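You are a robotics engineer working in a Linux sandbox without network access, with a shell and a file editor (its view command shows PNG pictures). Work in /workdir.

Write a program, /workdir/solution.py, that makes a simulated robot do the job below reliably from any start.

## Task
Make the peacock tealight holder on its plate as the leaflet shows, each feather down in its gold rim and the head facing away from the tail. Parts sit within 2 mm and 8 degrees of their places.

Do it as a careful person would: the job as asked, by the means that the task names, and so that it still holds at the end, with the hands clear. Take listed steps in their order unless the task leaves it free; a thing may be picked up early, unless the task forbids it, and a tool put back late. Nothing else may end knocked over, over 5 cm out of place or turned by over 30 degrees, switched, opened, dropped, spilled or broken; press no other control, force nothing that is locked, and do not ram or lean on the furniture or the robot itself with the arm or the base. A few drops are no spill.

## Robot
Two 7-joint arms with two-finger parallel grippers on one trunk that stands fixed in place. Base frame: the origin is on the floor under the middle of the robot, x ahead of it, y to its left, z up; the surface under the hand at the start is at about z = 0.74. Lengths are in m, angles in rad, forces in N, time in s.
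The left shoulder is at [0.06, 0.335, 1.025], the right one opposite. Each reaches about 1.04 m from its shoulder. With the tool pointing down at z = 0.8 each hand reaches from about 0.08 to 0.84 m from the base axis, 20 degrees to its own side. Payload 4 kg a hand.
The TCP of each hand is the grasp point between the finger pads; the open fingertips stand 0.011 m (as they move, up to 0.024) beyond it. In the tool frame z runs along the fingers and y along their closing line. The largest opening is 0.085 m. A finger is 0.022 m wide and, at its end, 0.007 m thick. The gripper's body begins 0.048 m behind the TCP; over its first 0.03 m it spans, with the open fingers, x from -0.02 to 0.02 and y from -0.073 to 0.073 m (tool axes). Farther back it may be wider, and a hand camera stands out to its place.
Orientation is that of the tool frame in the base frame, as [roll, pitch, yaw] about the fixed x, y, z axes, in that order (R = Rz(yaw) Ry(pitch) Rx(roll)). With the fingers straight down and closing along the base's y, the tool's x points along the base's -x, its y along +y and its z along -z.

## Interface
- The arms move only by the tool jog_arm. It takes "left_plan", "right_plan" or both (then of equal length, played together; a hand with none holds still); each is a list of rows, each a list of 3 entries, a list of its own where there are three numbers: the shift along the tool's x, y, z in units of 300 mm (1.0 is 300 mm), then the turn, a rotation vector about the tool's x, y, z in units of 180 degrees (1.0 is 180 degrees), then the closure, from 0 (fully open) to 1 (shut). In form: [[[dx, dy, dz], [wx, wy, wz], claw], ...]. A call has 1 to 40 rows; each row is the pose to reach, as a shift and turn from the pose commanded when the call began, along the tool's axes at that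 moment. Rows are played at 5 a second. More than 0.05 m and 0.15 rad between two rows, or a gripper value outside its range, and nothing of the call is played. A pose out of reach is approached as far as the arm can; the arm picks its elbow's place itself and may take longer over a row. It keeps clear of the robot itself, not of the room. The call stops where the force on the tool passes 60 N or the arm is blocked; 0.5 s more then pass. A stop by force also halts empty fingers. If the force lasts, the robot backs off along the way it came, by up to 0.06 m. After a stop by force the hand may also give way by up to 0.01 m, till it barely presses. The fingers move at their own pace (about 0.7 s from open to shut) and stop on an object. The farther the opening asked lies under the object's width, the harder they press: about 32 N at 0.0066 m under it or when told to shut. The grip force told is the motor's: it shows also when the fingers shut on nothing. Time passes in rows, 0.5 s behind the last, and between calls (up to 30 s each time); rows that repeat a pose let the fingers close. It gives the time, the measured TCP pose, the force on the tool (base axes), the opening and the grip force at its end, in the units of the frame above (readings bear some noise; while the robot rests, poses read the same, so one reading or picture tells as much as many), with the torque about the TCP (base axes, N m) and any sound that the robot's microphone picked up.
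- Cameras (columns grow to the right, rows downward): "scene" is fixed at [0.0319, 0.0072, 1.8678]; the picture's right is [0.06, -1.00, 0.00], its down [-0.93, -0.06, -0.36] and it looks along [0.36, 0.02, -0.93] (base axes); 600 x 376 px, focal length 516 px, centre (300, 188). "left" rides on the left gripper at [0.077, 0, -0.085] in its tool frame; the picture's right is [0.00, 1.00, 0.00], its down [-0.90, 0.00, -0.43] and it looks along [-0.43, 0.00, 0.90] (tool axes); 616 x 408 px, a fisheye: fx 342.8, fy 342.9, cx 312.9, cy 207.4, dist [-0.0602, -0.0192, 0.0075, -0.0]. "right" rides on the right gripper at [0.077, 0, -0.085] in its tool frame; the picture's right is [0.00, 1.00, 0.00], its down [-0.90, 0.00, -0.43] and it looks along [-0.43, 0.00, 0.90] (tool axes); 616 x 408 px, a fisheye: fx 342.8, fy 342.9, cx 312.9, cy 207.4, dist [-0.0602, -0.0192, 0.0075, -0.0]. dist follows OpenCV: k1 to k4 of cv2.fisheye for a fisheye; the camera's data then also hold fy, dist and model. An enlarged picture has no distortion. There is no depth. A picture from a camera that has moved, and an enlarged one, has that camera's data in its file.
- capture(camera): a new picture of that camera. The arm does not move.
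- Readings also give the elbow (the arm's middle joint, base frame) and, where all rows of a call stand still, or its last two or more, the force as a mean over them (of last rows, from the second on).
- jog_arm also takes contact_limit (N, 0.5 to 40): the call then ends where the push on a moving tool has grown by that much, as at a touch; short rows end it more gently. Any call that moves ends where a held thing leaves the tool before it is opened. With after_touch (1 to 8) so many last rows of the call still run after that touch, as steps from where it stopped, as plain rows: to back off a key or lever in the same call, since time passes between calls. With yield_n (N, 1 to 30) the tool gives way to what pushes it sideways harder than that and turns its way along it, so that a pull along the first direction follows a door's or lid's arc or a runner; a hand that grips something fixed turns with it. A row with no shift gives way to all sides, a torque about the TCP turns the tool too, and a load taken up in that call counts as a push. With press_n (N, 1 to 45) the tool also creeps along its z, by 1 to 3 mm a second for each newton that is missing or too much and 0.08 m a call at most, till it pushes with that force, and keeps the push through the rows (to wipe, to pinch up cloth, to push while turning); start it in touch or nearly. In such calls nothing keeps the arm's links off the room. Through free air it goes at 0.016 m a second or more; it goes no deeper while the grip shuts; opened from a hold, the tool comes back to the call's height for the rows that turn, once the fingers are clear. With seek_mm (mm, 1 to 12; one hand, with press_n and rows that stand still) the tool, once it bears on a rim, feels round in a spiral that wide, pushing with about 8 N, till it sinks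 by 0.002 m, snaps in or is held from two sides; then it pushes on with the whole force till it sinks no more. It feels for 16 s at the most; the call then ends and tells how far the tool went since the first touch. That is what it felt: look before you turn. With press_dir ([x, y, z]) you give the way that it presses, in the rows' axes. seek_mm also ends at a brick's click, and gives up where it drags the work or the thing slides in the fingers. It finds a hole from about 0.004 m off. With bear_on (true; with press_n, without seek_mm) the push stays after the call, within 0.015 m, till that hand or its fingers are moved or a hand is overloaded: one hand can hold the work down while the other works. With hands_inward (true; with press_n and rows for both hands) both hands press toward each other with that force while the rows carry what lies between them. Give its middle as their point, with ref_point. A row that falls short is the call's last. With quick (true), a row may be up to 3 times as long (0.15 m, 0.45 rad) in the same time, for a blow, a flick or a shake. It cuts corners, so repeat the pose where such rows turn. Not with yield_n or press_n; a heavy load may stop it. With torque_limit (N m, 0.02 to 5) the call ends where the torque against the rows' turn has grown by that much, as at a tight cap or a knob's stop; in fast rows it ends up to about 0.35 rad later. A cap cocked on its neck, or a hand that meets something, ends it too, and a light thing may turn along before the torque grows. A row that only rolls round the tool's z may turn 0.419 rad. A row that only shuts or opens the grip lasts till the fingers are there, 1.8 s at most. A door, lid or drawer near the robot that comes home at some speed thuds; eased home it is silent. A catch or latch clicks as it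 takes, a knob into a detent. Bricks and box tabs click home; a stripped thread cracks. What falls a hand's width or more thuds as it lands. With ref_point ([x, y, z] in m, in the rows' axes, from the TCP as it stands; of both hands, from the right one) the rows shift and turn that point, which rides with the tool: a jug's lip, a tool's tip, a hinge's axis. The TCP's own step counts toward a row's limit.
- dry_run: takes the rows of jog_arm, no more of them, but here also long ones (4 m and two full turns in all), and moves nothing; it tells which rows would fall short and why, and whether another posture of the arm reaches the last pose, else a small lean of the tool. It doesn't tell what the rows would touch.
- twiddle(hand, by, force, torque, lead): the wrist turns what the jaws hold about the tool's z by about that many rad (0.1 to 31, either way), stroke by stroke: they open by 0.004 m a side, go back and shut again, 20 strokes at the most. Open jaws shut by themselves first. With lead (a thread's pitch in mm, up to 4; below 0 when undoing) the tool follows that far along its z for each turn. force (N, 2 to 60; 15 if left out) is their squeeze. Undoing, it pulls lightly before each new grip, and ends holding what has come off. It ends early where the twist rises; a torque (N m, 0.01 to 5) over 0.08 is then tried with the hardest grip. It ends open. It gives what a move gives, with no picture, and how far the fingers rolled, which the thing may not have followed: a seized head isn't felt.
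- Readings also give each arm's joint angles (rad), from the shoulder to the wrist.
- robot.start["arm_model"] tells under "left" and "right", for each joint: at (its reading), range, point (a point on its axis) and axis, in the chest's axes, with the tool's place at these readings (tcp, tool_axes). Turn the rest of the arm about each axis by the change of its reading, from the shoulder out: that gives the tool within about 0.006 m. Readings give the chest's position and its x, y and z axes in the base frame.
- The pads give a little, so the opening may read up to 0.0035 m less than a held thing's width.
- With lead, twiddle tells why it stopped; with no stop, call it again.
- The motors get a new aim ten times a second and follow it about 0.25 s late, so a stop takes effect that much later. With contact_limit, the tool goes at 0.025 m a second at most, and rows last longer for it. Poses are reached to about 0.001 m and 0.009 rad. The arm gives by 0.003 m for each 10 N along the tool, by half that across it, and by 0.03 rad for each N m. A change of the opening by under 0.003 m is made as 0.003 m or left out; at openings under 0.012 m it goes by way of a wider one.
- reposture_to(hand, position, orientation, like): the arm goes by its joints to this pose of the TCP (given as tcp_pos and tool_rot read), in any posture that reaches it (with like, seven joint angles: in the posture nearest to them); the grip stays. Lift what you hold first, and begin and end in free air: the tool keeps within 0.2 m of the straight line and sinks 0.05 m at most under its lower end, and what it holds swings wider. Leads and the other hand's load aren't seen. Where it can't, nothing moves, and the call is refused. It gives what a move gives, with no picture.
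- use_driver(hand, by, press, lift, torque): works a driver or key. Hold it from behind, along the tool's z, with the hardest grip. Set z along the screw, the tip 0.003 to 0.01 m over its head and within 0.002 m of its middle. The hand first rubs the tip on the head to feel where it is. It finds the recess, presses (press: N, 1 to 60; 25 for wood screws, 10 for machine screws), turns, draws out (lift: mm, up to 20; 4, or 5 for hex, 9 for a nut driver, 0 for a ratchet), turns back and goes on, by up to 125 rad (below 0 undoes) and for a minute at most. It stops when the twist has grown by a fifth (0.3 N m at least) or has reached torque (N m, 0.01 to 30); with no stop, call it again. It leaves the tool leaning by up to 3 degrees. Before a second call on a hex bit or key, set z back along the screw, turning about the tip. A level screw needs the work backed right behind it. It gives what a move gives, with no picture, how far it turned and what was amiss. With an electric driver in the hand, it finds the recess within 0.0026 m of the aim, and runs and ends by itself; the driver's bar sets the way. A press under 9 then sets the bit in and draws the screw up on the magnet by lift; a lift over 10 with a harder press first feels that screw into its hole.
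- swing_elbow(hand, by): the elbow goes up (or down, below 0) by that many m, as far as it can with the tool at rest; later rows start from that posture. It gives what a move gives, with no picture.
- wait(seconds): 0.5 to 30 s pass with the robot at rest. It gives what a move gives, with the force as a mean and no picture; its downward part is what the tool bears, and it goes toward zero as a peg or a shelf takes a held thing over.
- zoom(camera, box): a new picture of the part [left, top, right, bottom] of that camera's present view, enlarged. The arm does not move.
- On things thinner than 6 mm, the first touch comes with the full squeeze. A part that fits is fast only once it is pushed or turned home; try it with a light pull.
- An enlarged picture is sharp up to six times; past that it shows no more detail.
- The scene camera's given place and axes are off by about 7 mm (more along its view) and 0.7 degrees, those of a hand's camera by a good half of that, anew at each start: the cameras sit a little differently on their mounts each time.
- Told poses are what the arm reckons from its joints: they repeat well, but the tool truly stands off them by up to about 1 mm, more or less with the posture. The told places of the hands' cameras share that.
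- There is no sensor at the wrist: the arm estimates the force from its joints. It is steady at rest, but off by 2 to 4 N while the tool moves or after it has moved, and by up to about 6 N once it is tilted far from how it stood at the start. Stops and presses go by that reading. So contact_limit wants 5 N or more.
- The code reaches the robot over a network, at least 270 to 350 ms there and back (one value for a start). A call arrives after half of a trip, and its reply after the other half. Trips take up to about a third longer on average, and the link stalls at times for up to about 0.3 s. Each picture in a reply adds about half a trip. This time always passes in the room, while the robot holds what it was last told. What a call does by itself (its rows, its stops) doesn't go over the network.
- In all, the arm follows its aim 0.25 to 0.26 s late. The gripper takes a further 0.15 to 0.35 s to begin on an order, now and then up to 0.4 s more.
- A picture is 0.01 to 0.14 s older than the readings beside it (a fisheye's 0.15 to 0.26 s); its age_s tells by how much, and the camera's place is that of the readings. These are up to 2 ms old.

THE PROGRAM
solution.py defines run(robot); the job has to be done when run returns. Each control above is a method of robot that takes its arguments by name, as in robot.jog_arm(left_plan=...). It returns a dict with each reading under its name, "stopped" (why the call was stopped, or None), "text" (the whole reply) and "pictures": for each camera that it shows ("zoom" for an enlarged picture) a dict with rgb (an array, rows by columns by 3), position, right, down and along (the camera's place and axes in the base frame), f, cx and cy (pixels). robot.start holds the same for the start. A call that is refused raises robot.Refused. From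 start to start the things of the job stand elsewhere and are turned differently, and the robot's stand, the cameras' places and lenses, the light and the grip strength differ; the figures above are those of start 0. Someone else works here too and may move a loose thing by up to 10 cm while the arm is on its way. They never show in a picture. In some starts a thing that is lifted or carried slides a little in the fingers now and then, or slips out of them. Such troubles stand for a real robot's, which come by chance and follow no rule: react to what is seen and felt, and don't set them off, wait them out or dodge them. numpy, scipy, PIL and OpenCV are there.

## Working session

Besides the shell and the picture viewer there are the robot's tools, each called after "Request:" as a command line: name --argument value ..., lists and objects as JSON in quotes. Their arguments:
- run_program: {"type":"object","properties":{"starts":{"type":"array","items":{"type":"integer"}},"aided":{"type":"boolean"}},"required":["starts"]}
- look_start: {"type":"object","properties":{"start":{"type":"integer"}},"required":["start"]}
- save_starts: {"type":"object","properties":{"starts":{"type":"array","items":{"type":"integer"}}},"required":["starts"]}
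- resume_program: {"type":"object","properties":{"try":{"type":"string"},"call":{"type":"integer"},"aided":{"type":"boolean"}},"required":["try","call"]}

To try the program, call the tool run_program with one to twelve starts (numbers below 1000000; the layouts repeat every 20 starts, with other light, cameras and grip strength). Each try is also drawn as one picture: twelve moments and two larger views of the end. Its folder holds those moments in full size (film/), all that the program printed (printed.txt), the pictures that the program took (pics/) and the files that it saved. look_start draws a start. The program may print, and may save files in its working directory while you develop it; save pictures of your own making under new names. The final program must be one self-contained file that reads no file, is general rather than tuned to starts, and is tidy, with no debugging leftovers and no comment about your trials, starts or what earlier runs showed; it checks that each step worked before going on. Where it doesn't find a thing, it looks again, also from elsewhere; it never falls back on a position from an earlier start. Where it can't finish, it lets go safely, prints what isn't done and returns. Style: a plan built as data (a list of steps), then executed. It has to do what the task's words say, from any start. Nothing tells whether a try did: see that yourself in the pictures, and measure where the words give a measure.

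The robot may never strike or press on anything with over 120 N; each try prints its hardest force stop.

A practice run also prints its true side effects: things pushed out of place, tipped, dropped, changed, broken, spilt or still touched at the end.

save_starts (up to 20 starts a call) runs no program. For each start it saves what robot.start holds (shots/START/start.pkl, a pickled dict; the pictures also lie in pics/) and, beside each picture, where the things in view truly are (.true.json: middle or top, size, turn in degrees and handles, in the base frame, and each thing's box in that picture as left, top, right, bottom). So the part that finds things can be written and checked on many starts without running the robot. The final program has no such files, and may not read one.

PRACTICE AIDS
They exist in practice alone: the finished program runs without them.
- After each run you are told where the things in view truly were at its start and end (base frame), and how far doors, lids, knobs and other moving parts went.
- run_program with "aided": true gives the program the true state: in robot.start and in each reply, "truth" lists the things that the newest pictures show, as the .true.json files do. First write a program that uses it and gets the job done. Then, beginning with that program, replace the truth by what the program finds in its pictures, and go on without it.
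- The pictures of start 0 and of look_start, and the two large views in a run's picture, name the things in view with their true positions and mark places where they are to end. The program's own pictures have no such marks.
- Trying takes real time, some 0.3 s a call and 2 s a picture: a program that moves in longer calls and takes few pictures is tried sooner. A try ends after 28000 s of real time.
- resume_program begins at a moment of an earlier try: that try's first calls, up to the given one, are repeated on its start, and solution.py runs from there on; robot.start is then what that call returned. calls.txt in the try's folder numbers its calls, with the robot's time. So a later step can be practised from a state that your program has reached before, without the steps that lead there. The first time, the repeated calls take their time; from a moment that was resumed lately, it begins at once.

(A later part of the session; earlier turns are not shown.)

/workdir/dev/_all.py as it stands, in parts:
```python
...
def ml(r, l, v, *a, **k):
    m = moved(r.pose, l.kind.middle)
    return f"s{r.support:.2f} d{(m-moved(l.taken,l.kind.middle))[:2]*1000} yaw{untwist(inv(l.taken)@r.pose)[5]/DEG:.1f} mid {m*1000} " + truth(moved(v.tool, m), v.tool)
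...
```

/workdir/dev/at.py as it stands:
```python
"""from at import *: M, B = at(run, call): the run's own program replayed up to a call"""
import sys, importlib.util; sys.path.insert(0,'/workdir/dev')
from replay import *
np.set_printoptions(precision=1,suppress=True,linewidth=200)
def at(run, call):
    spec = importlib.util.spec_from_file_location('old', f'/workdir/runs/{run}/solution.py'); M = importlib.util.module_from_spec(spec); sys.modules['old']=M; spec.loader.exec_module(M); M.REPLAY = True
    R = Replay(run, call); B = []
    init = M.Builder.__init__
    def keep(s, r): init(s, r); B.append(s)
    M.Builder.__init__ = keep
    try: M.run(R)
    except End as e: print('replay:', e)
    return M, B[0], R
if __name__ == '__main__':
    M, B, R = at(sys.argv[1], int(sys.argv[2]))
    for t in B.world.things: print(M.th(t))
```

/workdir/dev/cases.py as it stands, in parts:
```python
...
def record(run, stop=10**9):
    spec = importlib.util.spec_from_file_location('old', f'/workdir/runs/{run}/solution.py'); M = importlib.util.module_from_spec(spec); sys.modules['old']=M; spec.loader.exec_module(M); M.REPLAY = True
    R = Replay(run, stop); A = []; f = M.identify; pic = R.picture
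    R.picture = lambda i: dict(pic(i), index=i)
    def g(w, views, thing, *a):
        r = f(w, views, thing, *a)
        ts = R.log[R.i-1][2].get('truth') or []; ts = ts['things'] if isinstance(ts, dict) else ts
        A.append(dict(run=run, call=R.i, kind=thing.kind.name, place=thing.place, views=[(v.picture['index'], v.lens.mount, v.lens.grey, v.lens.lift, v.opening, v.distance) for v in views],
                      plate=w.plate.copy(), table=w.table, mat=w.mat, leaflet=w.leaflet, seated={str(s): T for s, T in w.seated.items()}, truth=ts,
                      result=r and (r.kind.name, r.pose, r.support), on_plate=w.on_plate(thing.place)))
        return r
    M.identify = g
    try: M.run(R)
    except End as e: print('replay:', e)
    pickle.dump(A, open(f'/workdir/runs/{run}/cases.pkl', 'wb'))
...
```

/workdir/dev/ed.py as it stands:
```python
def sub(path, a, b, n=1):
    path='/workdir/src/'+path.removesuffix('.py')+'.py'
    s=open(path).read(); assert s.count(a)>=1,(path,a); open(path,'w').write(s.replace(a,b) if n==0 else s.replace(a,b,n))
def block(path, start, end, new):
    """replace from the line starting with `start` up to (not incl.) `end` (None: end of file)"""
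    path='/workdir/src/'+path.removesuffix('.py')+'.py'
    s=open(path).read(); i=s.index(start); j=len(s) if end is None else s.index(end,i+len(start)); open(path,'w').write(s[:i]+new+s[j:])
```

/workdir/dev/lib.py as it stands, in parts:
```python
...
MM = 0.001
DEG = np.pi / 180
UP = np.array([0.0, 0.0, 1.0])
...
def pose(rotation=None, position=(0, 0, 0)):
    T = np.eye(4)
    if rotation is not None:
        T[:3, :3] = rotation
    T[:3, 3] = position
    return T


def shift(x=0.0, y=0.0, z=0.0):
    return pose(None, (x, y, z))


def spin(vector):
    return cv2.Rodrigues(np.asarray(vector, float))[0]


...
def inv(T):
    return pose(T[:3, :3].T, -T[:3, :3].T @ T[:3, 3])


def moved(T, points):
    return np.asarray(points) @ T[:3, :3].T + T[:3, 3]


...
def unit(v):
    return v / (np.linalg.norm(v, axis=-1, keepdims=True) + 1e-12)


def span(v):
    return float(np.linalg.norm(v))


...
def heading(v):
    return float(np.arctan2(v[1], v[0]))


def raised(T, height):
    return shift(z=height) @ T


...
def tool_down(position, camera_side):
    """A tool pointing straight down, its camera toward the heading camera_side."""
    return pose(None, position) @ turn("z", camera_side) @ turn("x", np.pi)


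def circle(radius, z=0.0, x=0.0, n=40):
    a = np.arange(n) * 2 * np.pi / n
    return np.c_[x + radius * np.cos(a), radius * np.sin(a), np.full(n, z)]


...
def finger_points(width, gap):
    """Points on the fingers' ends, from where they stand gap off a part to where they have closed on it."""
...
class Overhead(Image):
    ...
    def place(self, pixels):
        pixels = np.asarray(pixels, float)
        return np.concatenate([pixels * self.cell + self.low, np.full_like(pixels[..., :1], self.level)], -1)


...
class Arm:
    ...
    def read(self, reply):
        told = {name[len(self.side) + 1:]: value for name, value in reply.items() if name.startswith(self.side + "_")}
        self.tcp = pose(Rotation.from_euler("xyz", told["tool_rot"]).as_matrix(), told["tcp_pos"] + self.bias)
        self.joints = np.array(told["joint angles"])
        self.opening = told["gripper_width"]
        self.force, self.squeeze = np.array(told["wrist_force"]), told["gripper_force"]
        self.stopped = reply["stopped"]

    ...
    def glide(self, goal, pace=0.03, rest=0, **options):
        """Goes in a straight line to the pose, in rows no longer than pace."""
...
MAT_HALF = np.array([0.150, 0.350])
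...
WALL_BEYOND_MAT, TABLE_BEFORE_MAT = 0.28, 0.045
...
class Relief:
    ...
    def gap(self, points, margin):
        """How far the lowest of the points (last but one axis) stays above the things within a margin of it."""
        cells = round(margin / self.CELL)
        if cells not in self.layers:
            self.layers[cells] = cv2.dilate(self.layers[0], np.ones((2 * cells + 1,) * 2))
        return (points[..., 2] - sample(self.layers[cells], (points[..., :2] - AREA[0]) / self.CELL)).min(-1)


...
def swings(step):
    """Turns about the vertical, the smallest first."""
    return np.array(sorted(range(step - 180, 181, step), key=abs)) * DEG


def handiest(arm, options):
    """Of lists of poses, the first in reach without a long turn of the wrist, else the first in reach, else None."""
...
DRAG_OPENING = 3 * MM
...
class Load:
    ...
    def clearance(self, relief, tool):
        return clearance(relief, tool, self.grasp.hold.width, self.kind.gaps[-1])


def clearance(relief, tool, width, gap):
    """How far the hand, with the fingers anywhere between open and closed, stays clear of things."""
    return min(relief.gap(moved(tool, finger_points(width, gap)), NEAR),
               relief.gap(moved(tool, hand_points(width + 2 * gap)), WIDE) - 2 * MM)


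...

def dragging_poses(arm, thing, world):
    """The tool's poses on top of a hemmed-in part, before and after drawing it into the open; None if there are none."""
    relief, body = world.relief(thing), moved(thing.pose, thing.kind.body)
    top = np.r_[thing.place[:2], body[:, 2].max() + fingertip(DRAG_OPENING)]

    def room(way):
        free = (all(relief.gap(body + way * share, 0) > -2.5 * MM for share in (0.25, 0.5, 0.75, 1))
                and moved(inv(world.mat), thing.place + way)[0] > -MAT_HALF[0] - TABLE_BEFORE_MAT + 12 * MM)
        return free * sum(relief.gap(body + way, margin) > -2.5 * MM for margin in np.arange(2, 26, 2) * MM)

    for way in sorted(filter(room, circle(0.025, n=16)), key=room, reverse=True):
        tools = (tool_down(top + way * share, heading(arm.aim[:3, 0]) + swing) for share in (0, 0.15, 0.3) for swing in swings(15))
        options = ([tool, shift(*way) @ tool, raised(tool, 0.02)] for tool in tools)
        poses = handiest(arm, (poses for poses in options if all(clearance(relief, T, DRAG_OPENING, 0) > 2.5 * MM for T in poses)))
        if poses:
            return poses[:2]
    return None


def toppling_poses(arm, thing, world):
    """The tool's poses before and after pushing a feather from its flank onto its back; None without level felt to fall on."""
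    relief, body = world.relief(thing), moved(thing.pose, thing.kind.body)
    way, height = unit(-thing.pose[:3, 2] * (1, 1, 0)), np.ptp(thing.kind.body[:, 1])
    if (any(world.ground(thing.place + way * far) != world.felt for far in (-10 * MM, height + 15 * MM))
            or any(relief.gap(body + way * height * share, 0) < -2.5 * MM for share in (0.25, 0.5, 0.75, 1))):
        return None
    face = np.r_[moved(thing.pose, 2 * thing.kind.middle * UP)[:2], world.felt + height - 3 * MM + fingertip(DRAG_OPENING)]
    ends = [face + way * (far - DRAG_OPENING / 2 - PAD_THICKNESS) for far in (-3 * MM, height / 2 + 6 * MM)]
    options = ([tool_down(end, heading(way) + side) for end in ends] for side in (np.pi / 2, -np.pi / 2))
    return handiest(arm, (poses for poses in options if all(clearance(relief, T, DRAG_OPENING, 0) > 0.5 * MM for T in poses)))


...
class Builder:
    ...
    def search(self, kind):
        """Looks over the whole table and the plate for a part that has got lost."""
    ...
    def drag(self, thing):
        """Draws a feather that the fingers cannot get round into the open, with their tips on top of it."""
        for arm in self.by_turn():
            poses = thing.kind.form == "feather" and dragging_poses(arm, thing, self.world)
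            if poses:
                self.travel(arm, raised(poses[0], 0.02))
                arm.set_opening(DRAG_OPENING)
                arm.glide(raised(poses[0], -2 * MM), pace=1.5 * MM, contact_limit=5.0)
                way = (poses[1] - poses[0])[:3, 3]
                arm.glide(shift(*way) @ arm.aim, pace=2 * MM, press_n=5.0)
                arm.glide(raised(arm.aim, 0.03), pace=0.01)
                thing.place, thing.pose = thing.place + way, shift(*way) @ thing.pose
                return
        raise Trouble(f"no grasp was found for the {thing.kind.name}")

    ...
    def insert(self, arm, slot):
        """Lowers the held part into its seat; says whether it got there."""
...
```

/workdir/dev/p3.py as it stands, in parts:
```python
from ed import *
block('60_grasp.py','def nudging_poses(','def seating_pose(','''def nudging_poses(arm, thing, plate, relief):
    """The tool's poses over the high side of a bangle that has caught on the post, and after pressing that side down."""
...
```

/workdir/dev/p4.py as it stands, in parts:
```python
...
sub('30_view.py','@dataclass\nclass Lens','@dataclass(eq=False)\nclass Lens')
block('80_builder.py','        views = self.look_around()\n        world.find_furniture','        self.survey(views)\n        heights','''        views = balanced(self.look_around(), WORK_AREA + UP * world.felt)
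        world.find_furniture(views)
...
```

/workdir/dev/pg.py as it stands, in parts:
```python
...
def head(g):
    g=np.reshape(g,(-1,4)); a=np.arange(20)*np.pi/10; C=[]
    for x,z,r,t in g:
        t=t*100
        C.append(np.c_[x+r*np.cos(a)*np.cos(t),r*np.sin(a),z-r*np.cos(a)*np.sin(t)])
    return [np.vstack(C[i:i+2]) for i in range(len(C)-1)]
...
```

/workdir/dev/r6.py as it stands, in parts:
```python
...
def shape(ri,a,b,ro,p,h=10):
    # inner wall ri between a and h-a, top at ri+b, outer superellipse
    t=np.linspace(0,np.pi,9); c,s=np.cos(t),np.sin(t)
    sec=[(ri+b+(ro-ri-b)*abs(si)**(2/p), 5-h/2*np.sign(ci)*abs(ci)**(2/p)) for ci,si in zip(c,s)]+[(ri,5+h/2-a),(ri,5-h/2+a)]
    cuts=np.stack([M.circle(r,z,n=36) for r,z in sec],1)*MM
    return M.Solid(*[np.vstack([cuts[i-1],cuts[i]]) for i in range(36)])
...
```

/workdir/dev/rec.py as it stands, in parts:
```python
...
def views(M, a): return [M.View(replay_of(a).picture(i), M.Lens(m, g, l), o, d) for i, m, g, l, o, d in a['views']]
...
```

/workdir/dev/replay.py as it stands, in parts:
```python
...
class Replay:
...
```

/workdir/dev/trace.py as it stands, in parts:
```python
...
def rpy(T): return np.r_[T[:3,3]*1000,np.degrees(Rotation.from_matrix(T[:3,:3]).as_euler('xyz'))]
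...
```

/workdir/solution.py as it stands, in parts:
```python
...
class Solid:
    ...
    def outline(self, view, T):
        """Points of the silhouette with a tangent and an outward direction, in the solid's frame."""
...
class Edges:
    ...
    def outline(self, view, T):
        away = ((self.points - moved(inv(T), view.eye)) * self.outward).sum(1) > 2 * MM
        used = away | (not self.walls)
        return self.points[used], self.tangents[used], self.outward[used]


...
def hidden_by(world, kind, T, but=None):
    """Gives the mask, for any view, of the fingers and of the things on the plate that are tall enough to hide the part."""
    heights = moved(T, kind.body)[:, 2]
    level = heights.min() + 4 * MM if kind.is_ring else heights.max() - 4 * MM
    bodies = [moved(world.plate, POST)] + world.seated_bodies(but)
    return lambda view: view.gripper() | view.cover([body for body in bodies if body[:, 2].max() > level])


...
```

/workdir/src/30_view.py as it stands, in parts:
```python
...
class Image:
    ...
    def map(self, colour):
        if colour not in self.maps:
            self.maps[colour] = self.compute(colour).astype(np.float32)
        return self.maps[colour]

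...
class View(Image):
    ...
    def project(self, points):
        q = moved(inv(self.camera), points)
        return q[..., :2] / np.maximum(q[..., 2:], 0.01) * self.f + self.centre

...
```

```bash
cd /workdir/dev; cat > /tmp/e1.py <<'EOF'
from ed import *
block('60_grasp.py', 'def dragging_poses(', 'def toppling_poses(', '''def tips_on(tool, point):
    """The tool, turned as it is, with the lowest of its closed fingertips on the point."""
    tips = moved(tool, finger_points(DRAG_OPENING, 0))
    return shift(*point - tips[tips[:, 2] < tips[:, 2].min() + 1 * MM].mean(0)) @ tool


def dragging_poses(arm, thing, world):
    """The tool's poses on top of a hemmed-in or distant part, before and after drawing it into the open; None if there are none."""
    relief, body = world.relief(thing), moved(thing.pose, thing.kind.body)
    top = np.r_[thing.place[:2], body[:, 2].max()]
    home = unit((arm.chain.shoulder - top) * (1, 1, 0))

    def is_free(way):
        return (all(relief.gap(body + way * share, 0) > -2.5 * MM for share in (0.25, 0.5, 0.75, 1))
                and moved(inv(world.mat), thing.place + way)[0] > -MAT_HALF[0] - TABLE_BEFORE_MAT + 12 * MM)

    def merit(way):
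        room = sum(relief.gap(body + way, margin) > -2.5 * MM for margin in np.arange(2, 26, 2) * MM)
        return room + unit(way) @ home * (span(top - arm.chain.shoulder) > 0.7)

    for slant, way in product((0, 20 * DEG, 35 * DEG), sorted(filter(is_free, circle(0.025, n=16)), key=merit, reverse=True)):
        turns = [pose(spin(np.cross(UP, home) * slant)) @ tool_down(top, heading(arm.aim[:3, 0]) + swing) for swing in swings(15)]
        tools = (tips_on(turned, top + way * share) for share in (0, 0.15, 0.3) for turned in turns)
        options = ([tool, shift(*way) @ tool, raised(tool, 0.02)] for tool in tools)
        poses = handiest(arm, (poses for poses in options if all(clearance(relief, T, DRAG_OPENING, 0) > 2.5 * MM for T in poses)))
        if poses:
            return poses[:2]
    return None


''')
sub('80_builder.py', '''                arm.glide(shift(*way) @ arm.aim, pace=2 * MM, press_n=5.0)
''', '''                arm.glide(shift(*way) @ arm.aim, pace=2 * MM, press_n=5.0, press_dir=(-arm.aim[2, :3]).tolist())
''')
EOF
PYTHONPATH=. python /tmp/e1.py; cd ..; ./build.sh dev/trace.py; cd dev;  cat > /tmp/a.py <<'EOF'
import sys, importlib.util, pickle, time; sys.path.insert(0,'/workdir/dev')
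from at import *
import lib as N
M,B,R=at('038_start176',459)
t=[t for t in B.world.things if t.kind is M.BLUE and t.pose is not None][0]
for a in B.arms:
    t0=time.time(); p=N.dragging_poses(a,t,B.world); print(a.side, p and [M.rpy(T) for T in p], time.time()-t0)
EOF
python /tmp/a.py 2>&1 | tail -3 | cut -c1-200
```

```text
replay: end
left [array([ 787.9,   56.3,  777.4, -160.1,   -2. , -105.4]), array([ 764.8,   65.8,  777.4, -160.1,   -2. , -105.4])] 0.7831265926361084
right [array([778.9,  59.4, 777.9, 146.7, -11.6, 101.1]), array([755.8,  68.9, 777.9, 146.7, -11.6, 101.1])] 1.5936121940612793
```

```bash
cd /workdir/dev; cat > hv.py <<'EOF'
"""hv.py RUN FROM TO: pickles the fit_part calls on the head"""
import sys, importlib.util, pickle; sys.path.insert(0,'/workdir/dev')
from replay import *
import cv2
run,a,b=sys.argv[1],int(sys.argv[2]),int(sys.argv[3])
spec = importlib.util.spec_from_file_location('old', f'/workdir/runs/{run}/solution.py'); M = importlib.util.module_from_spec(spec); sys.modules['old']=M; spec.loader.exec_module(M); M.REPLAY = True
fp=M.fit_part; out=[]
R=Replay(run,b)
def fit_part(world,kind,views,start,reach,but=None,**o):
    f=fp(world,kind,views,start,reach,but,**o)
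    if kind is M.HEAD and reach==5*M.MM and len(M.LOG)>a:
        v=views[0]; img=np.clip(v.raw,0,255).astype(np.uint8).copy()
        img=(255*(img/255)**0.6).astype(np.uint8)
        m=M.hidden_by(world,kind,start)(v); img[m]=img[m]//2+np.array([0,60,0],np.uint8)
        for T,c in ((f.pose,(0,255,255)),):
            for p in v.project(M.moved(T,kind.shape.outline(v,T)[0]))[::3]: cv2.circle(img,(int(p[0]),int(p[1])),1,c,-1)
        cv2.putText(img,f'{run} {len(M.LOG)} s{f.support:.2f}/{f.expected}',(5,20),0,0.7,(255,255,255),2)
        out.append(cv2.resize(np.vstack([img,np.dstack([(v.map(kind.colour)*255).astype(np.uint8)]*3)]),(400,800)))
    return f
M.fit_part=fit_part
try: M.run(R)
except End as e: print(e)
cv2.imwrite(f'/tmp/h_{run}.png',np.hstack(out[:2])[...,::-1])
EOF
python hv.py 038_start173 590 612 >/dev/null 2>&1 & python hv.py 038_start178 680 700 > /dev/null 2>&1; wait; python -c "
import cv2,numpy as np
cv2.imwrite('/tmp/o.png',np.hstack([cv2.imread(f'/tmp/h_038_start{n}.png') for n in (173,178)]))"; grep -n "def map" -B2 -A48 ../src/30_view.py
```

```text
46-        return np.degrees(np.arctan2(v, u)), np.hypot(u, v), (r + g + b) / 3 - np.log(140)
47-
48:    def map(self, colour):
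49-        if colour not in self.maps:
50-            self.maps[colour] = self.compute(colour).astype(np.float32)
51-        return self.maps[colour]
52-
53-    def compute(self, colour):
54-        hue, chroma, light = self.tone
55-        if colour == "any":
56-            return np.log(cv2.GaussianBlur(self.rgb, (0, 0), 1.0) + 20)
57-        if colour == "shine":
58-            return cv2.GaussianBlur(self.rgb[..., 1] - 0.5 * self.rgb[..., 2], (0, 0), 0.6) / 60
59-        if colour == "dark":
60-            return np.clip(-np.log(cv2.GaussianBlur(self.rgb.max(2), (0, 0), 0.8) / 128 + 0.2), -0.1, 0.7) / 0.6
61-        if colour == "shade":
62-            return np.clip(-np.log(cv2.GaussianBlur(self.rgb[..., 0], (0, 0), 0.8) / 128 + 0.12), 0.3, 2) / 2
63-        if colour == "felt":
64-            return ramp(-chroma, -0.13, 0.1) * ramp(light, -0.85, 0.2)
65-        if colour == "paper":
66-            return ramp(-chroma, -0.14, 0.12) * ramp(light, 0.0, 0.3)
67-        if colour == "white":
68-            scale = self.cell / (8 * MM)
69-            small = cv2.resize(np.clip(light * 80 + 160, 0, 255).astype(np.uint8), None, fx=scale, fy=scale,
70-                               interpolation=cv2.INTER_AREA)
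71-            around = cv2.resize(cv2.medianBlur(small, 13).astype(np.float32), light.shape[::-1]) / 80 - 2
72-            return ramp(light - around, 0.25, 0.25) * ramp(-chroma, -0.22, 0.1) * ramp(light, -0.05, 0.2)
73-        middle, half, start = HUES[colour]
74-        off = np.abs((hue - middle + 180) % 360 - 180)
75-        likeness = ramp(chroma, start, 0.6 * start) * ramp(-off, -half, 8)
76-        if colour == "gold":
77-            r, g, b = cv2.split(self.rgb)
78-            return np.maximum(likeness, ramp(g, 180, 20) * ramp(g - b, 10, 12) * ramp(g - 0.75 * r - 0.25 * b, 0, 8))
79-        return likeness
80-
81-    def blobs(self, colour, allowed):
82-        """The outer contours of the patches of a colour, with small gaps closed."""
83-        mask = ((self.map(colour) > 0.5) & allowed).astype(np.uint8)
84-        mask = cv2.morphologyEx(mask, cv2.MORPH_CLOSE, disc(1.5 * MM / self.cell))
85-        if self.cell < 0.8 * MM:
86-            mask = cv2.morphologyEx(mask, cv2.MORPH_OPEN, disc(0.9 * MM / self.cell))
87-        contours = cv2.findContours(mask, cv2.RETR_EXTERNAL, cv2.CHAIN_APPROX_NONE)[0]
88-        return [c[:, 0] for c in contours if cv2.contourArea(cv2.convexHull(c)) * self.cell ** 2 > 60 * MM ** 2]
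89-
90-
91-class View(Image):
92-    """An enlarged (pinhole) picture of a hand camera, with the place it was taken from."""
93-
94-    def __init__(self, picture, lens, opening, distance):
95-        self.picture, self.lens, self.opening, self.distance = picture, lens, opening, distance
96-        self.raw = picture["rgb"]
```

View /tmp/o.png

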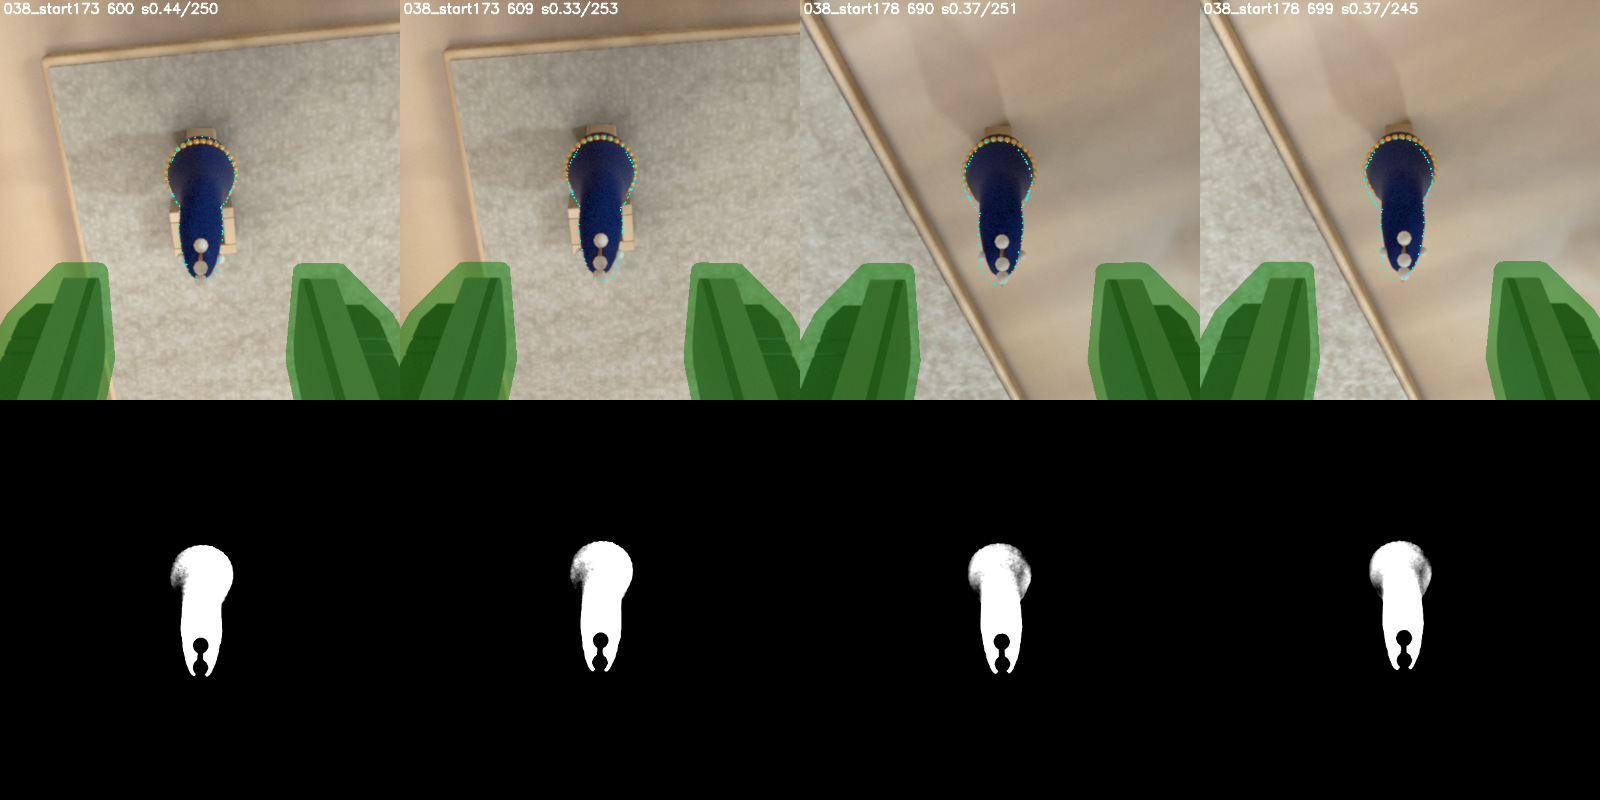

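```bash
cd /workdir/runs; python - <<'EOF'
import glob,re
ins=[];ml=[];ex=[];tr={}
for f in sorted(glob.glob('0[23][0-9]_start*/trace.txt')):
    if int(f[:3])<27: continue
    L=open(f).read().split('\n')
    on=False
    for l in L:
        if 'tealight in the cup True' in l: on=True
        if not on: continue
        m=re.search(r'examine.*-> peacock head.* s(\d\.\d+) n',l)
        if m: ex.append(float(m[1]))
        m=re.search(r'measure_load s(\d\.\d+)',l)
        if m: ml.append(float(m[1]))
        if 'inspect peacock' in l: ins.append(f[:12]+l[l.index('socket')+7:][:150])
        if 'attempt TROUBLE' in l: tr.setdefault(f[:12],[]).append(l.split('TROUBLE')[1][18:40])
print(sorted(ex));print(sorted(ml));print('\n'.join(ins));print(tr)
EOF
```

```text
[0.48, 0.5, 0.51, 0.52, 0.54, 0.54, 0.55, 0.56, 0.57, 0.59, 0.62, 0.62, 0.63, 0.63, 0.65, 0.65, 0.66, 0.66, 0.66, 0.67, 0.68, 0.68, 0.69, 0.69, 0.69, 0.7, 0.71, 0.71, 0.71, 0.71, 0.72, 0.74, 0.74, 0.74, 0.75, 0.75, 0.75, 0.75, 0.76, 0.76, 0.77, 0.77, 0.78, 0.78, 0.78, 0.78, 0.79, 0.79, 0.8, 0.82, 0.82, 0.9]
[0.4, 0.43, 0.48, 0.48, 0.5, 0.56, 0.58, 0.58, 0.62, 0.65, 0.65, 0.67, 0.68, 0.69, 0.72, 0.73, 0.73, 0.74, 0.74, 0.75, 0.76, 0.76, 0.77, 0.77, 0.78, 0.78, 0.78, 0.78, 0.79, 0.79, 0.79, 0.79, 0.8, 0.8, 0.8, 0.8, 0.81, 0.82, 0.82, 0.82, 0.82, 0.82, 0.82, 0.83, 0.83, 0.83, 0.83, 0.84, 0.84, 0.84, 0.84, 0.84, 0.84, 0.84, 0.85, 0.85, 0.85, 0.85, 0.85, 0.86, 0.86, 0.86, 0.86, 0.86, 0.87, 0.87, 0.87, 0.88, 0.88, 0.88, 0.88, 0.88, 0.89, 0.89, 0.89, 0.89, 0.89, 0.89, 0.9, 0.9, 0.9, 0.9, 0.91, 0.91, 0.91, 0.91, 0.91, 0.91, 0.91, 0.91, 0.91, 0.91, 0.92, 0.92, 0.93, 0.93, 0.93, 0.94, 0.94, 0.94, 0.94, 0.94, 0.94, 0.94, 0.95, 0.95, 0.95, 0.95, 0.96, 0.96, 0.96, 0.96, 0.96, 0.96, 0.97, 0.97, 0.97, 0.97, 0.98, 0.98, 0.98, 0.98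, 0.98, 0.98, 1.0, 1.0, 1.0, 1.0, 1.0]
027_start121 True [-0.6  0.  -0.   0.  -0.  -0.7] 0.82 0.72 0.74 0.74 0.74 0.73 TRUE peacock head [ 2.9 -0.4 39.6] yaw-270 tilt0 
027_start125 True [ 0.  -0.1 -0.   0.  -0.  -2.3] 0.81 0.66 0.73 0.71 0.71 0.72 TRUE peacock head [ 3.   0.6 39.4] yaw90 tilt0 
027_start128 True [ 0.2  0.7 -0.   0.  -0.  -6. ] 0.79 0.63 0.67 0.67 0.67 0.68 TRUE peacock head [ 4.2  1.5 39.9] yaw-271 tilt0 
027_start130 True [ 0.4 -0.5  0.  -0.   0.  -5.8] 0.81 0.61 0.63 0.61 0.63 0.55 TRUE peacock head [ 3.1 -0.2 39.6] yaw-272 tilt0 
027_start133 True [-0.   0.6  0.  -0.  -0.  -0.7] 0.83 0.73 0.71 0.72 0.72 0.71 TRUE peacock head [ 1.9 -0.2 40.4] yaw-270 tilt0 
027_start134 True [-0.3  0.1 -0.   0.  -0.  -1.2] 0.82 0.62 0.71 0.71 0.71 0.71 TRUE peacock head [ 4.5  0.6 39.7] yaw90 tilt0 
028_start137 True [ 0.1  0.1  0.   0.  -0.  -0.1] 0.98 0.55 0.65 0.64 0.64 0.63 TRUE peacock head [ 5.3 -0.7 39.4] yaw90 tilt0 
028_start138 True [ 0.1 -0.3  0.   0.  -0.  -0.5] 1.00 0.61 0.65 0.65 0.65 0.64 TRUE peacock head [ 5.1  0.8 39.5] yaw90 tilt0 
028_start139 True [ 0.1 -0.1  0.  -0.  -0.  -3.5] 1.00 0.64 0.70 0.68 0.68 0.67 TRUE peacock head [ 2.6  1.1 39.4] yaw87 tilt0 
028_start140 True [-0.   0.3  0.   0.  -0.  -0.2] 1.00 0.64 0.66 0.67 0.66 0.66 TRUE peacock head [ 4.5  1.  39.6] yaw90 tilt0 
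028_start146 True [-0.2  0.   0.   0.  -0.   1.6] 0.99 0.52 0.60 0.59 0.59 0.60 TRUE peacock head [ 4.7  0.4 39.3] yaw-270 tilt0 
032_start144 True [-0.2 -0.2  0.  -0.  -0.  -1.5] 0.97 0.60 0.66 0.67 0.67 0.63 TRUE peacock head [ 5.4 -1.3 39.7] yaw-270 tilt0 
032_start152 True [-0.1  0.   0.   0.  -0.   2.1] 0.94 0.54 0.65 0.64 0.65 0.64 TRUE peacock head [ 5.2 -1.3 39.6] yaw91 tilt0 
032_start153 True [ 0.1 -0.4  0.   0.  -0.   0.9] 1.00 0.59 0.64 0.64 0.66 0.68 TRUE peacock head [ 3.8  0.2 40.4] yaw90 tilt0 
032_start154 True [-0.5  0.3  0.   0.  -0.   0.7] 0.94 0.54 0.62 0.60 0.63 0.61 TRUE peacock head [ 2.6  0.4 39.6] yaw-270 tilt0 
032_start155 True [-0.2 -0.3  0.  -0.  -0.  -3.6] 1.00 0.73 0.69 0.70 0.70 0.70 TRUE peacock head [ 3.   0.3 39.4] yaw88 tilt0 
033_start161 False NONE 0.99 0.00 0.00 0.00 0.00 0.00 TRUE peacock head [  4.1 -39.2   9.1] yaw-90 tilt104 
033_start161 False NONE 0.93 0.00 0.00 0.00 0.00 0.16 TRUE peacock head [  4.8 -41.5   9.1] yaw270 tilt104 
033_start161 True [-0.3  0.1  0.   0.  -0.  -1.6] 0.99 0.64 0.66 0.66 0.65 0.68 TRUE peacock head [ 4.   0.9 39.1] yaw90 tilt0 
034_start160 False NONE 0.90 0.00 0.00 0.00 0.00 0.05 TRUE peacock head [-14.   21.1  39.6] yaw98 tilt0 
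034_start160 False NONE 1.00 0.00 0.00 0.00 0.00 0.00 TRUE peacock head [-15.2  20.2  39.6] yaw98 tilt0 
034_start160 True [-0.2 -0.4  0.   0.  -0.   1.4] 0.99 0.62 0.65 0.66 0.64 0.66 TRUE peacock head [ 4.8  0.1 39.6] yaw-269 tilt0 
034_start165 False NONE 0.95 0.00 0.00 0.00 0.00 0.00 TRUE peacock head [  3.3 -38.8  10.2] yaw-90 tilt104 
034_start165 True [-0.1 -0.3  0.   0.  -0.   0.4] 1.00 0.66 0.72 0.72 0.73 0.69 TRUE peacock head [ 5.1  0.3 40.2] yaw91 tilt0 
034_start166 True [-0.1  0.4  0.   0.  -0.   0.5] 1.00 0.59 0.63 0.62 0.64 0.62 TRUE peacock head [ 3.4  1.6 39.5] yaw-270 tilt0 
038_start170 True [ 0.1 -0.4  0.   0.  -0.   0.2] 0.99 0.61 0.68 0.68 0.68 0.68 TRUE peacock head [ 3.8 -0.5 40.1] yaw-270 tilt0 
038_start171 True [-0.3 -0.5 -0.  -0.  -0.   1.8] 0.98 0.50 0.60 0.56 0.55 0.58 TRUE peacock head [ 2.8  0.1 39.5] yaw92 tilt0 
038_start173 True [-0.1 -0.3  0.   0.  -0.   0.5] 0.99 0.65 0.67 0.66 0.65 0.66 TRUE peacock head [ 2.8 -0.2 39.6] yaw90 tilt0 
038_start178 True [-0.1 -0.3  0.  -0.   0.   0.4] 0.99 0.61 0.67 0.65 0.67 0.63 TRUE peacock head [ 4.3  1.  39.2] yaw-270 tilt0 
038_start179 True [-0.  -0.2  0.   0.  -0.  -1.6] 1.00 0.64 0.71 0.70 0.69 0.70 TRUE peacock head [ 3.5 -1.4 39.2] yaw88 tilt0 
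{'028_start146': ['has moved in the finge'], '033_start161': ['slipped out of the fin'], '034_start160': ['slipped out of the fin', 'is no longer where it ', 'slipped out of the fin'], '034_start165': ['slipped out of the fin', 'slipped out of the fin'], '034_start166': ['slipped out of the fin', 'slipped out of the fin', 'has moved in the finge'], '038_start171': ['is no longer where it '], '038_start173': ['is no longer where it ', 'is no longer where it ', 'is no longer where it ', 'has moved in the finge'], '038_start178': ['is no longer where it ', 'is no longer where it '], '038_start179': ['is no longer where it ']}
```

```bash
cd /workdir/dev; for r in 179 173 171; do echo == $r; grep "peacock head" ../runs/038_start$r/trace.txt | grep "examine\|measure_load\|TROUBLE.*attempt\|lay_down" | cut -c1-235 | sed 's/peacock head//g'; done
```

```text
== 179
[  44    164] examine right  [ 606.4 -516.3  747. ] s0.80 n1 ->  [ 559.  -446.6  751.8   -0.    -0.    65.5] s0.54 n1 mid [ 560.3 -443.8  791.9] TRUE  [ 560. -448.  791.] yaw-14 tilt0 
[ 566   1051] examine right  [ 559.  -446.6  751.8   -0.    -0.    65.5] s0.54 n2 ->  [ 559.3 -447.1  751.8   -0.    -0.    46.1] s0.50 n1 mid [ 561.5 -444.8  792.6] TRUE  [ 560. -448.  791.] yaw-14 
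[ 575   1065] examine right  [ 559.3 -447.1  751.8   -0.    -0.    46.1] s0.50 n1 ->  [ 559.9 -445.5  751.8   -0.    -0.  -103.5] s0.75 n1 mid [ 559.2 -448.5  792.3] TRUE  [ 560. -448.  791.] yaw-14 
[ 582   1082] measure_load s0.89 d[ 0.2 -0.3] yaw-0.1 mid [ 2.8 -0.3  3.6] TRUE  [ 1.8 -1.2  4. ] yaw88 tilt0 
[ 587   1100] measure_load s0.89 d[-0.  -0.2] yaw-0.1 mid [ 2.7 -0.4  3.6] TRUE  [2.6 0.8 4.5] yaw-273 tilt0 
[ 589   1102] measure_load s0.91 d[ 0.  -0.1] yaw-0.1 mid [ 2.8 -0.4  3.6] TRUE  [2.7 1.  4.8] yaw88 tilt1 
[ 591   1104] measure_load s0.97 d[ 0.  -0.1] yaw-0.1 mid [ 2.8 -0.4  3.6] TRUE  [2.6 0.4 4.7] yaw87 tilt0 
== 173
[  44    167] examine right  [ 590.7 -451.1  747. ] s0.80 n1 ->  [ 541.1 -388.7  751.3    0.    -0.    82.9] s0.51 n1 mid [ 541.5 -385.7  793.8] TRUE  [ 544. -385.  791.] yaw174 tilt0 
[ 597   1083] examine right  [ 541.1 -388.7  751.3    0.    -0.    82.9] s0.51 n4 ->  [ 541.7 -388.9  751.3    0.    -0.    84.1] s0.70 n1 mid [ 542.1 -385.8  791.5] TRUE  [ 544. -385.  791.] yaw174 
[ 606   1098] examine right  [ 541.7 -388.9  751.3    0.    -0.    84.1] s0.70 n1 ->  [ 541.6 -388.5  751.3    0.    -0.    85.6] s0.54 n1 mid [ 541.8 -385.4  791.5] TRUE  [ 544. -385.  791.] yaw174 
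[ 615   1112] examine right  [ 541.6 -388.5  751.3    0.    -0.    85.6] s0.54 n1 ->  [ 540.4 -387.6  748.9    1.7   -0.7   83.8] s0.55 n1 mid [ 541.9 -385.1  789.4] TRUE  [ 544. -385.  791.] yaw174 
[ 624   1125] examine right  [ 540.4 -387.6  748.9    1.7   -0.7   83.8] s0.55 n1 ->  [ 541.8 -388.4  751.3    0.    -0.    84.8] s0.56 n1 mid [ 542.1 -385.3  790.9] TRUE  [ 544. -385.  791.] yaw174 
[ 631   1142] measure_load s0.68 d[-1.3 -0. ] yaw-0.0 mid [-0.7 -0.   3.2] TRUE  [-0.  -2.   3.1] yaw270 tilt0 
[ 635   1149] measure_load s0.48 d[0.4 0.3] yaw0.0 mid [-0.4  0.2  3.3] TRUE  [ 1.3 -0.7  3.3] yaw-90 tilt0 
[ 637   1151] measure_load s0.58 d[0.2 0.3] yaw0.0 mid [-0.6  0.3  3.3] TRUE  [1.  0.1 3.8] yaw-90 tilt0 
[ 639   1153] measure_load s0.48 d[0.4 0.3] yaw0.1 mid [-0.3  0.2  3.3] TRUE  [ 1.2 -0.9  3.6] yaw-90 tilt1 
[ 641   1155] measure_load s0.43 d[0.6 0.2] yaw-0.0 mid [-0.1  0.1  3.4] TRUE  [1.  0.2 3.5] yaw-90 tilt1 
[ 648   1169] lay_down  [387.7 139.2 751.3  -0.1   0.1 179.9] s0.80 n2 
[ 655   1176] examine right  [387.7 139.2 751.3  -0.1   0.1 179.9] s0.80 n2 ->  [388.3 139.3 751.3   0.   -0.  179.4] s0.75 n1 mid [385.2 139.3 790.6] TRUE  [386. 139. 791.] yaw-91 tilt0 
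[ 662   1192] measure_load s0.96 d[-0.3 -0.3] yaw0.0 mid [-2.8 -0.3  3.2] TRUE  [-2.1  0.3  4. ] yaw-89 tilt0 
[ 666   1197] measure_load s0.93 d[-0.  -0.1] yaw0.0 mid [-2.8 -0.4  3.2] TRUE  [-2.1  0.   4.1] yaw-89 tilt0 
[ 668   1200] measure_load s0.91 d[ 0.  -0.1] yaw0.0 mid [-2.7 -0.4  3.2] TRUE  [-2.3 -0.1  3.5] yaw-89 tilt0 
[ 670   1201] measure_load s0.91 d[ 0. -0.] yaw-0.0 mid [-2.7 -0.4  3.2] TRUE  [-1.9 -0.5  3.9] yaw-89 tilt0 
== 171
[  42    162] examine right  [ 573.9 -469.1  747. ] s0.80 n4 ->  [ 568.1 -429.9  753.4   97.8  -17.8   10.1] s0.65 n1 mid [ 579.7 -468.6  749.1] TRUE  [ 581. -469.  750.] yaw-147 tilt97 
[ 622   1171] examine right  [ 568.1 -429.9  753.4   97.8  -17.8   10.1] s0.65 n4 ->  [ 568.3 -429.9  751.6   96.4  -25.9    9.2] s0.82 n1 mid [ 579.5 -468.9  748.9] TRUE  [ 581. -469.  750.] yaw-147
[ 636   1208] lay_down  [384.5 140.9 791.9] s0.80 n2 
[ 643   1220] examine right  [384.5 140.9 791.9] s0.80 n2 ->  [378.4 135.5 764.5  98.1 -16.5 116.9] s0.78 n1 mid [412.1 157.7 760. ] TRUE  [412. 158. 761.] yaw-40 tilt97 
[ 652   1252] measure_load s0.67 d[-0.5  0.8] yaw0.0 mid [14.4 -1.6  9.3] TRUE  [15.1 -3.9  8.8] yaw-73 tilt97 
[ 657   1266] measure_load s0.62 d[0.4 0.1] yaw-0.1 mid [14.9 -1.5  9.9] TRUE  [14.5 -3.2  8.2] yaw-162 tilt1 
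[ 659   1268] measure_load s0.65 d[0.5 0.1] yaw-0.1 mid [14.9 -1.6  9.9] TRUE  [14.5 -3.2  8.1] yaw-163 tilt1 
[ 661   1270] measure_load s0.65 d[0.5 0. ] yaw-0.1 mid [14.9 -1.6  9.9] TRUE  [14.6 -2.8  8.2] yaw-163 tilt1 
[ 667   1279] measure_load s0.79 d[ 0.4 -0.9] yaw0.2 mid [14.9 -2.5  9.8] TRUE  [15.1 -3.5  7.8] yaw-163 tilt1 
[ 669   1282] measure_load s0.84 d[ 0.4 -0.8] yaw0.2 mid [14.9 -2.5  9.8] TRUE  [15.4 -3.6  8.9] yaw-163 tilt1 
[ 671   1283] measure_load s0.86 d[ 0.4 -0.8] yaw0.2 mid [14.9 -2.5  9.8] TRUE  [14.8 -3.6  8.3] yaw-163 tilt1 
[ 673   1285] measure_load s0.80 d[ 0.4 -0.8] yaw0.3 mid [14.9 -2.5  9.8] TRUE  [14.6 -3.2  7.9] yaw-163 tilt1 
[ 683   1319] lay_down  [ 386.  -290.4  751.4    0.3   -0.1  -28.9] s0.80 n2 
[ 694   1337] examine right  [ 386.  -290.4  751.4    0.3   -0.1  -28.9] s0.80 n3 ->  [ 385.6 -289.7  751.5    0.    -0.   -28.2] s0.59 n1 mid [ 388.3 -291.1  791. ] TRUE  [ 390. -292.  791.] yaw62 t
[ 703   1353] examine right  [ 385.6 -289.7  751.5    0.    -0.   -28.2] s0.59 n1 ->  [ 385.5 -289.7  751.5   -0.     0.   -27.5] s0.66 n1 mid [ 388.3 -291.2  792.2] TRUE  [ 390. -292.  791.] yaw62 t
[ 710   1368] measure_load s0.86 d[0.2 0.1] yaw0.1 mid [-2.3  0.1  3.3] TRUE  [-4.4 -0.4  3.6] yaw-88 tilt0 
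[ 714   1382] measure_load s0.88 d[ 0. -0.] yaw0.0 mid [-2.3  0.1  3.3] TRUE  [-2.5  1.   4.1] yaw-88 tilt0 
[ 716   1384] measure_load s0.90 d[0. 0.] yaw0.0 mid [-2.3  0.1  3.3] TRUE  [-2.2  0.5  4.1] yaw-87 tilt0 
```

```bash
cd /workdir/dev; cat cases.py; sed -n 1,47p ../src/30_view.py; sed -n 91,188p ../src/30_view.py; sed -n 110,200p ../src/35_fit.py | grep -n "def poses_within" -A32
```

```text
"""cases.py run...: replays a try with its own program and stores every identify call near the plate in runs/X/cases.pkl"""
import sys, importlib.util, pickle; sys.path.insert(0,'/workdir/dev')
from replay import *
def record(run, stop=10**9):
    spec = importlib.util.spec_from_file_location('old', f'/workdir/runs/{run}/solution.py'); M = importlib.util.module_from_spec(spec); sys.modules['old']=M; spec.loader.exec_module(M); M.REPLAY = True
    R = Replay(run, stop); A = []; f = M.identify; pic = R.picture
    R.picture = lambda i: dict(pic(i), index=i)
    def g(w, views, thing, *a):
        r = f(w, views, thing, *a)
        ts = R.log[R.i-1][2].get('truth') or []; ts = ts['things'] if isinstance(ts, dict) else ts
        A.append(dict(run=run, call=R.i, kind=thing.kind.name, place=thing.place, views=[(v.picture['index'], v.lens.mount, v.lens.grey, v.lens.lift, v.opening, v.distance) for v in views],
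                      plate=w.plate.copy(), table=w.table, mat=w.mat, leaflet=w.leaflet, seated={str(s): T for s, T in w.seated.items()}, truth=ts,
                      result=r and (r.kind.name, r.pose, r.support), on_plate=w.on_plate(thing.place)))
        return r
    M.identify = g
    try: M.run(R)
    except End as e: print('replay:', e)
    pickle.dump(A, open(f'/workdir/runs/{run}/cases.pkl', 'wb'))
def load(*runs): return [a for run in runs for a in pickle.load(open(f'/workdir/runs/{run}/cases.pkl', 'rb'))]
def world_of(M, a):
    w = M.World(); w.plate, w.table, w.mat, w.leaflet = a['plate'], a['table'], a['mat'], a['leaflet']
    w.seated = {s: a['seated'][str(s)] for s in M.PLAN if str(s) in a['seated']}
    return w
if __name__ == '__main__':
    for x in sys.argv[1:]:
        run, _, stop = x.partition(':'); record(run, int(stop or 10**9))
# ---------------------------------------------------------------- pictures

CAMERA = pose(spin([0, -25.48 * DEG, 0]) @ spin([0, 0, np.pi / 2]), (0.0768, 0.0, -0.0845))
WIDE_BOX = (70, 0, 556, 370)
TABLE_GUESS = 0.74

# Per colour: the middle and half-width of its hue in degrees, and the chroma at which it begins.
HUES = {"green": (150, 38, 0.30), "teal": (212, 23, 0.38), "blue": (258, 22, 0.32), "purple": (306, 25, 0.32),
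        "red": (3, 28, 0.22), "gold": (91, 21, 0.34), "wood": (58, 20, 0.13)}


def ramp(value, middle, width):
    return np.clip((value - middle) / width + 0.5, 0, 1)


def sample(mask, pixels):
    """The mask at these pixels; outside the picture its nearest border counts."""
    at = np.clip(np.round(pixels).astype(int), 0, np.array(mask.shape[::-1]) - 1)
    return mask[at[..., 1], at[..., 0]]


def disc(radius):
    size = 2 * max(int(round(radius)), 1) + 1
    return cv2.getStructuringElement(cv2.MORPH_ELLIPSE, (size, size))


@dataclass(eq=False)
class Lens:
    """What calibration finds for one hand camera: the errors of its mount and its height, and its colour of the felt."""
    mount: np.ndarray = field(default_factory=lambda: np.eye(4))
    grey: np.ndarray = field(default_factory=lambda: np.array([155.0, 145.0, 121.0]))
    lift: float = 0.0


class Image:
    """A white-balanced picture with maps, from 0 to 1, of how much each pixel is of a colour."""

    def __init__(self, rgb, cell):
        self.rgb, self.cell = rgb.astype(np.float32), cell
        self.maps = {}

    @cached_property
    def tone(self):
        r, g, b = cv2.split(np.log(cv2.GaussianBlur(self.rgb, (0, 0), 0.8) + 12))
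        u, v = (r - g) / 2 ** 0.5, (r + g - 2 * b) / 6 ** 0.5
        return np.degrees(np.arctan2(v, u)), np.hypot(u, v), (r + g + b) / 3 - np.log(140)

class View(Image):
    """An enlarged (pinhole) picture of a hand camera, with the place it was taken from."""

    def __init__(self, picture, lens, opening, distance):
        self.picture, self.lens, self.opening, self.distance = picture, lens, opening, distance
        self.raw = picture["rgb"]
        super().__init__(self.raw * (128 / lens.grey), distance / picture["f"])
        self.f = picture["f"]
        self.centre = np.array([picture["cx"], picture["cy"]]) - 0.5
        axes = np.array([picture["right"], picture["down"], picture["along"]]).T
        self.told = pose(Rotation.from_matrix(axes).as_matrix(), picture["position"] + UP * lens.lift)
        self.tool = self.told @ inv(CAMERA)

    def compute(self, colour):
        likeness = super().compute(colour)
        if colour == "white" and self.lens.grey.max() > 220:    # nothing can look much brighter than such felt
            glare = ramp(self.raw.min(2).astype(np.float32), 244, 12)
            return np.maximum(likeness, cv2.morphologyEx(glare, cv2.MORPH_OPEN, disc(2 * MM / self.cell)))
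        return likeness

    @property
    def camera(self):
        return self.told @ self.lens.mount

    @property
    def eye(self):
        return self.camera[:3, 3]

    def project(self, points):
        q = moved(inv(self.camera), points)
        return q[..., :2] / np.maximum(q[..., 2:], 0.01) * self.f + self.centre

    def rays(self, pixels):
        flat = (np.asarray(pixels, float) - self.centre) / self.f
        return np.concatenate([flat, np.ones_like(flat[..., :1])], -1) @ self.camera[:3, :3].T

    def on_level(self, pixels, z):
        """Where the rays through these pixels meet the level z."""
        rays = self.rays(pixels)
        return self.eye + rays * (z - self.eye[2]) / np.minimum(rays[..., 2:], -1e-3)

    def contains(self, pixels, border=2):
        size = np.array(self.raw.shape[1::-1])
        return ((pixels >= border) & (pixels <= size - 1 - border)).all(-1)

    def across(self, T, points, tangents, outward):
        """The pixels of edge points and the edges' outward normals in the picture."""
        pixels = self.project(moved(T, points))
        along = unit(self.project(moved(T, points + 1e-4 * tangents)) - pixels)
        normals = along[:, ::-1] * (1, -1)
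        out = self.project(moved(T, points + 1e-4 * unit(outward))) - pixels
        return pixels, normals * np.sign((normals * out).sum(1))[:, None]

    def cover(self, bodies, margin=0):
        """The mask of the pixels that convex bodies cover, grown by a margin in pixels."""
        mask = np.zeros(self.raw.shape[:2], np.uint8)
        for body in bodies:
            hull = cv2.convexHull(np.clip(self.project(body), -3e4, 3e4).astype(np.float32))
            cv2.fillConvexPoly(mask, np.round(hull * 16).astype(np.int32), 1, shift=4)
        return (cv2.dilate(mask, disc(margin)) if margin else mask) > 0

    def gripper(self):
        """The mask of the hand's own fingers."""
        return self.cover([moved(self.tool, body) for body in gripper_bodies(self.opening)], self.f / 70)


def balanced(views, area):
    """The views with each lens's white balance taken from an area that, but for the plate, is mostly felt."""
    for lens in {view.lens for view in views}:
        felt = [view.raw[view.cover([area]) & ~view.gripper() & (view.map("red") < 0.5)] for view in views if view.lens is lens]
        lens.grey = np.median(np.vstack(felt), 0)
    return [View(view.picture, view.lens, view.opening, view.distance) for view in views]


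class Overhead(Image):
    """Views laid flat on one level and seen from above; each spot comes from the nearest camera."""

    def __init__(self, views, blind, low, high, level, cell):
        self.low, self.level = np.array(low, float), level
        x, y = np.meshgrid(*(np.arange(a, b, cell) for a, b in zip(low, high)))
        self.points = np.dstack([x, y, np.full_like(x, level)])
        nearest = np.full(x.shape, np.inf)
        rgb = np.full(self.points.shape, 128, np.float32)
        for view in views:
            pixels = view.project(self.points).astype(np.float32)
            distance = np.linalg.norm(self.points - view.eye, axis=2)
            better = view.contains(pixels) & ~sample(blind(view), pixels) & (distance < nearest)
            smooth = cv2.GaussianBlur(view.raw * (128 / view.lens.grey).astype(np.float32), (0, 0), 0.4 * max(cell / view.cell, 0.5))
            rgb[better] = cv2.remap(smooth, pixels, None, cv2.INTER_LINEAR)[better]
            nearest[better] = distance[better]
        self.seen = np.isfinite(nearest)
        super().__init__(rgb, cell)

    def place(self, pixels):
        pixels = np.asarray(pixels, float)
        return np.concatenate([pixels * self.cell + self.low, np.full_like(pixels[..., :1], self.level)], -1)


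7:def poses_within(kind, views, contours):
8-    """The poses, best first, in which the part fills the hulls of its patches in two or more views."""
9-    normals, levels = [], []
10-    directions = circle(1.0, n=28)[:, :2]
11-    for view, contour in zip(views, contours):
12-        edge = directions * ((contour @ directions.T).max(0)[:, None] + 0.5)
13-        planes = unit(np.cross(view.rays(edge), view.rays(edge + directions[:, ::-1] * (1, -1))))
14-        planes *= np.sign(((view.rays(edge + directions) - view.rays(edge)) * planes).sum(1))[:, None]
15-        normals.append(planes)
16-        levels.append(planes @ view.eye)
17-    normals, levels = np.vstack(normals), np.concatenate(levels)
18-    points, rotations = kind.shape.points, ORIENTATIONS[kind.form]
19-    corners = points[ConvexHull(points, qhull_options="QJ").vertices].astype(np.float32)
20-    turned = normals.astype(np.float32) @ rotations
21-    room = levels - np.concatenate([(chunk @ corners.T).max(2) for chunk in np.array_split(turned, 24)])
22-    places = room @ np.linalg.pinv(normals).T
23-    misfit = np.abs(room - places @ normals.T).mean(1)
24-    results, damping = [], stiffness_of([0.02] * 3 + [0.2] * 3, np.eye(3))
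25-    for _ in range(6):
26-        best = misfit.argmin()
27-        T = pose(Rotation.from_matrix(rotations[best]).as_matrix(), places[best])
28-        for slack in (3, 2, 1.5, 1, 1, 0.7):
29-            touching = corners[(normals @ T[:3, :3] @ corners.T).argmax(1)].astype(float)
30-            T, gaps, _ = settle(touching, normals, levels, T, T, damping, slack * MM)
31-        results.append((float(np.minimum(np.abs(gaps), 3 * MM).mean()), T))
32-        misfit[(rotations * rotations[best]).sum((1, 2)) > 1 + 2 * np.cos(35 * DEG)] = np.inf
33-    return sorted(results, key=lambda result: result[0])
34-
35-
36-def poses_covering(kind, views, evidence, near):
37-    """The poses near a point, best first, in which a round part's silhouette best covers each view's evidence for it."""
38-    def coarse(view, layer):
39-        scale = view.cell / (1.2 * MM)
```

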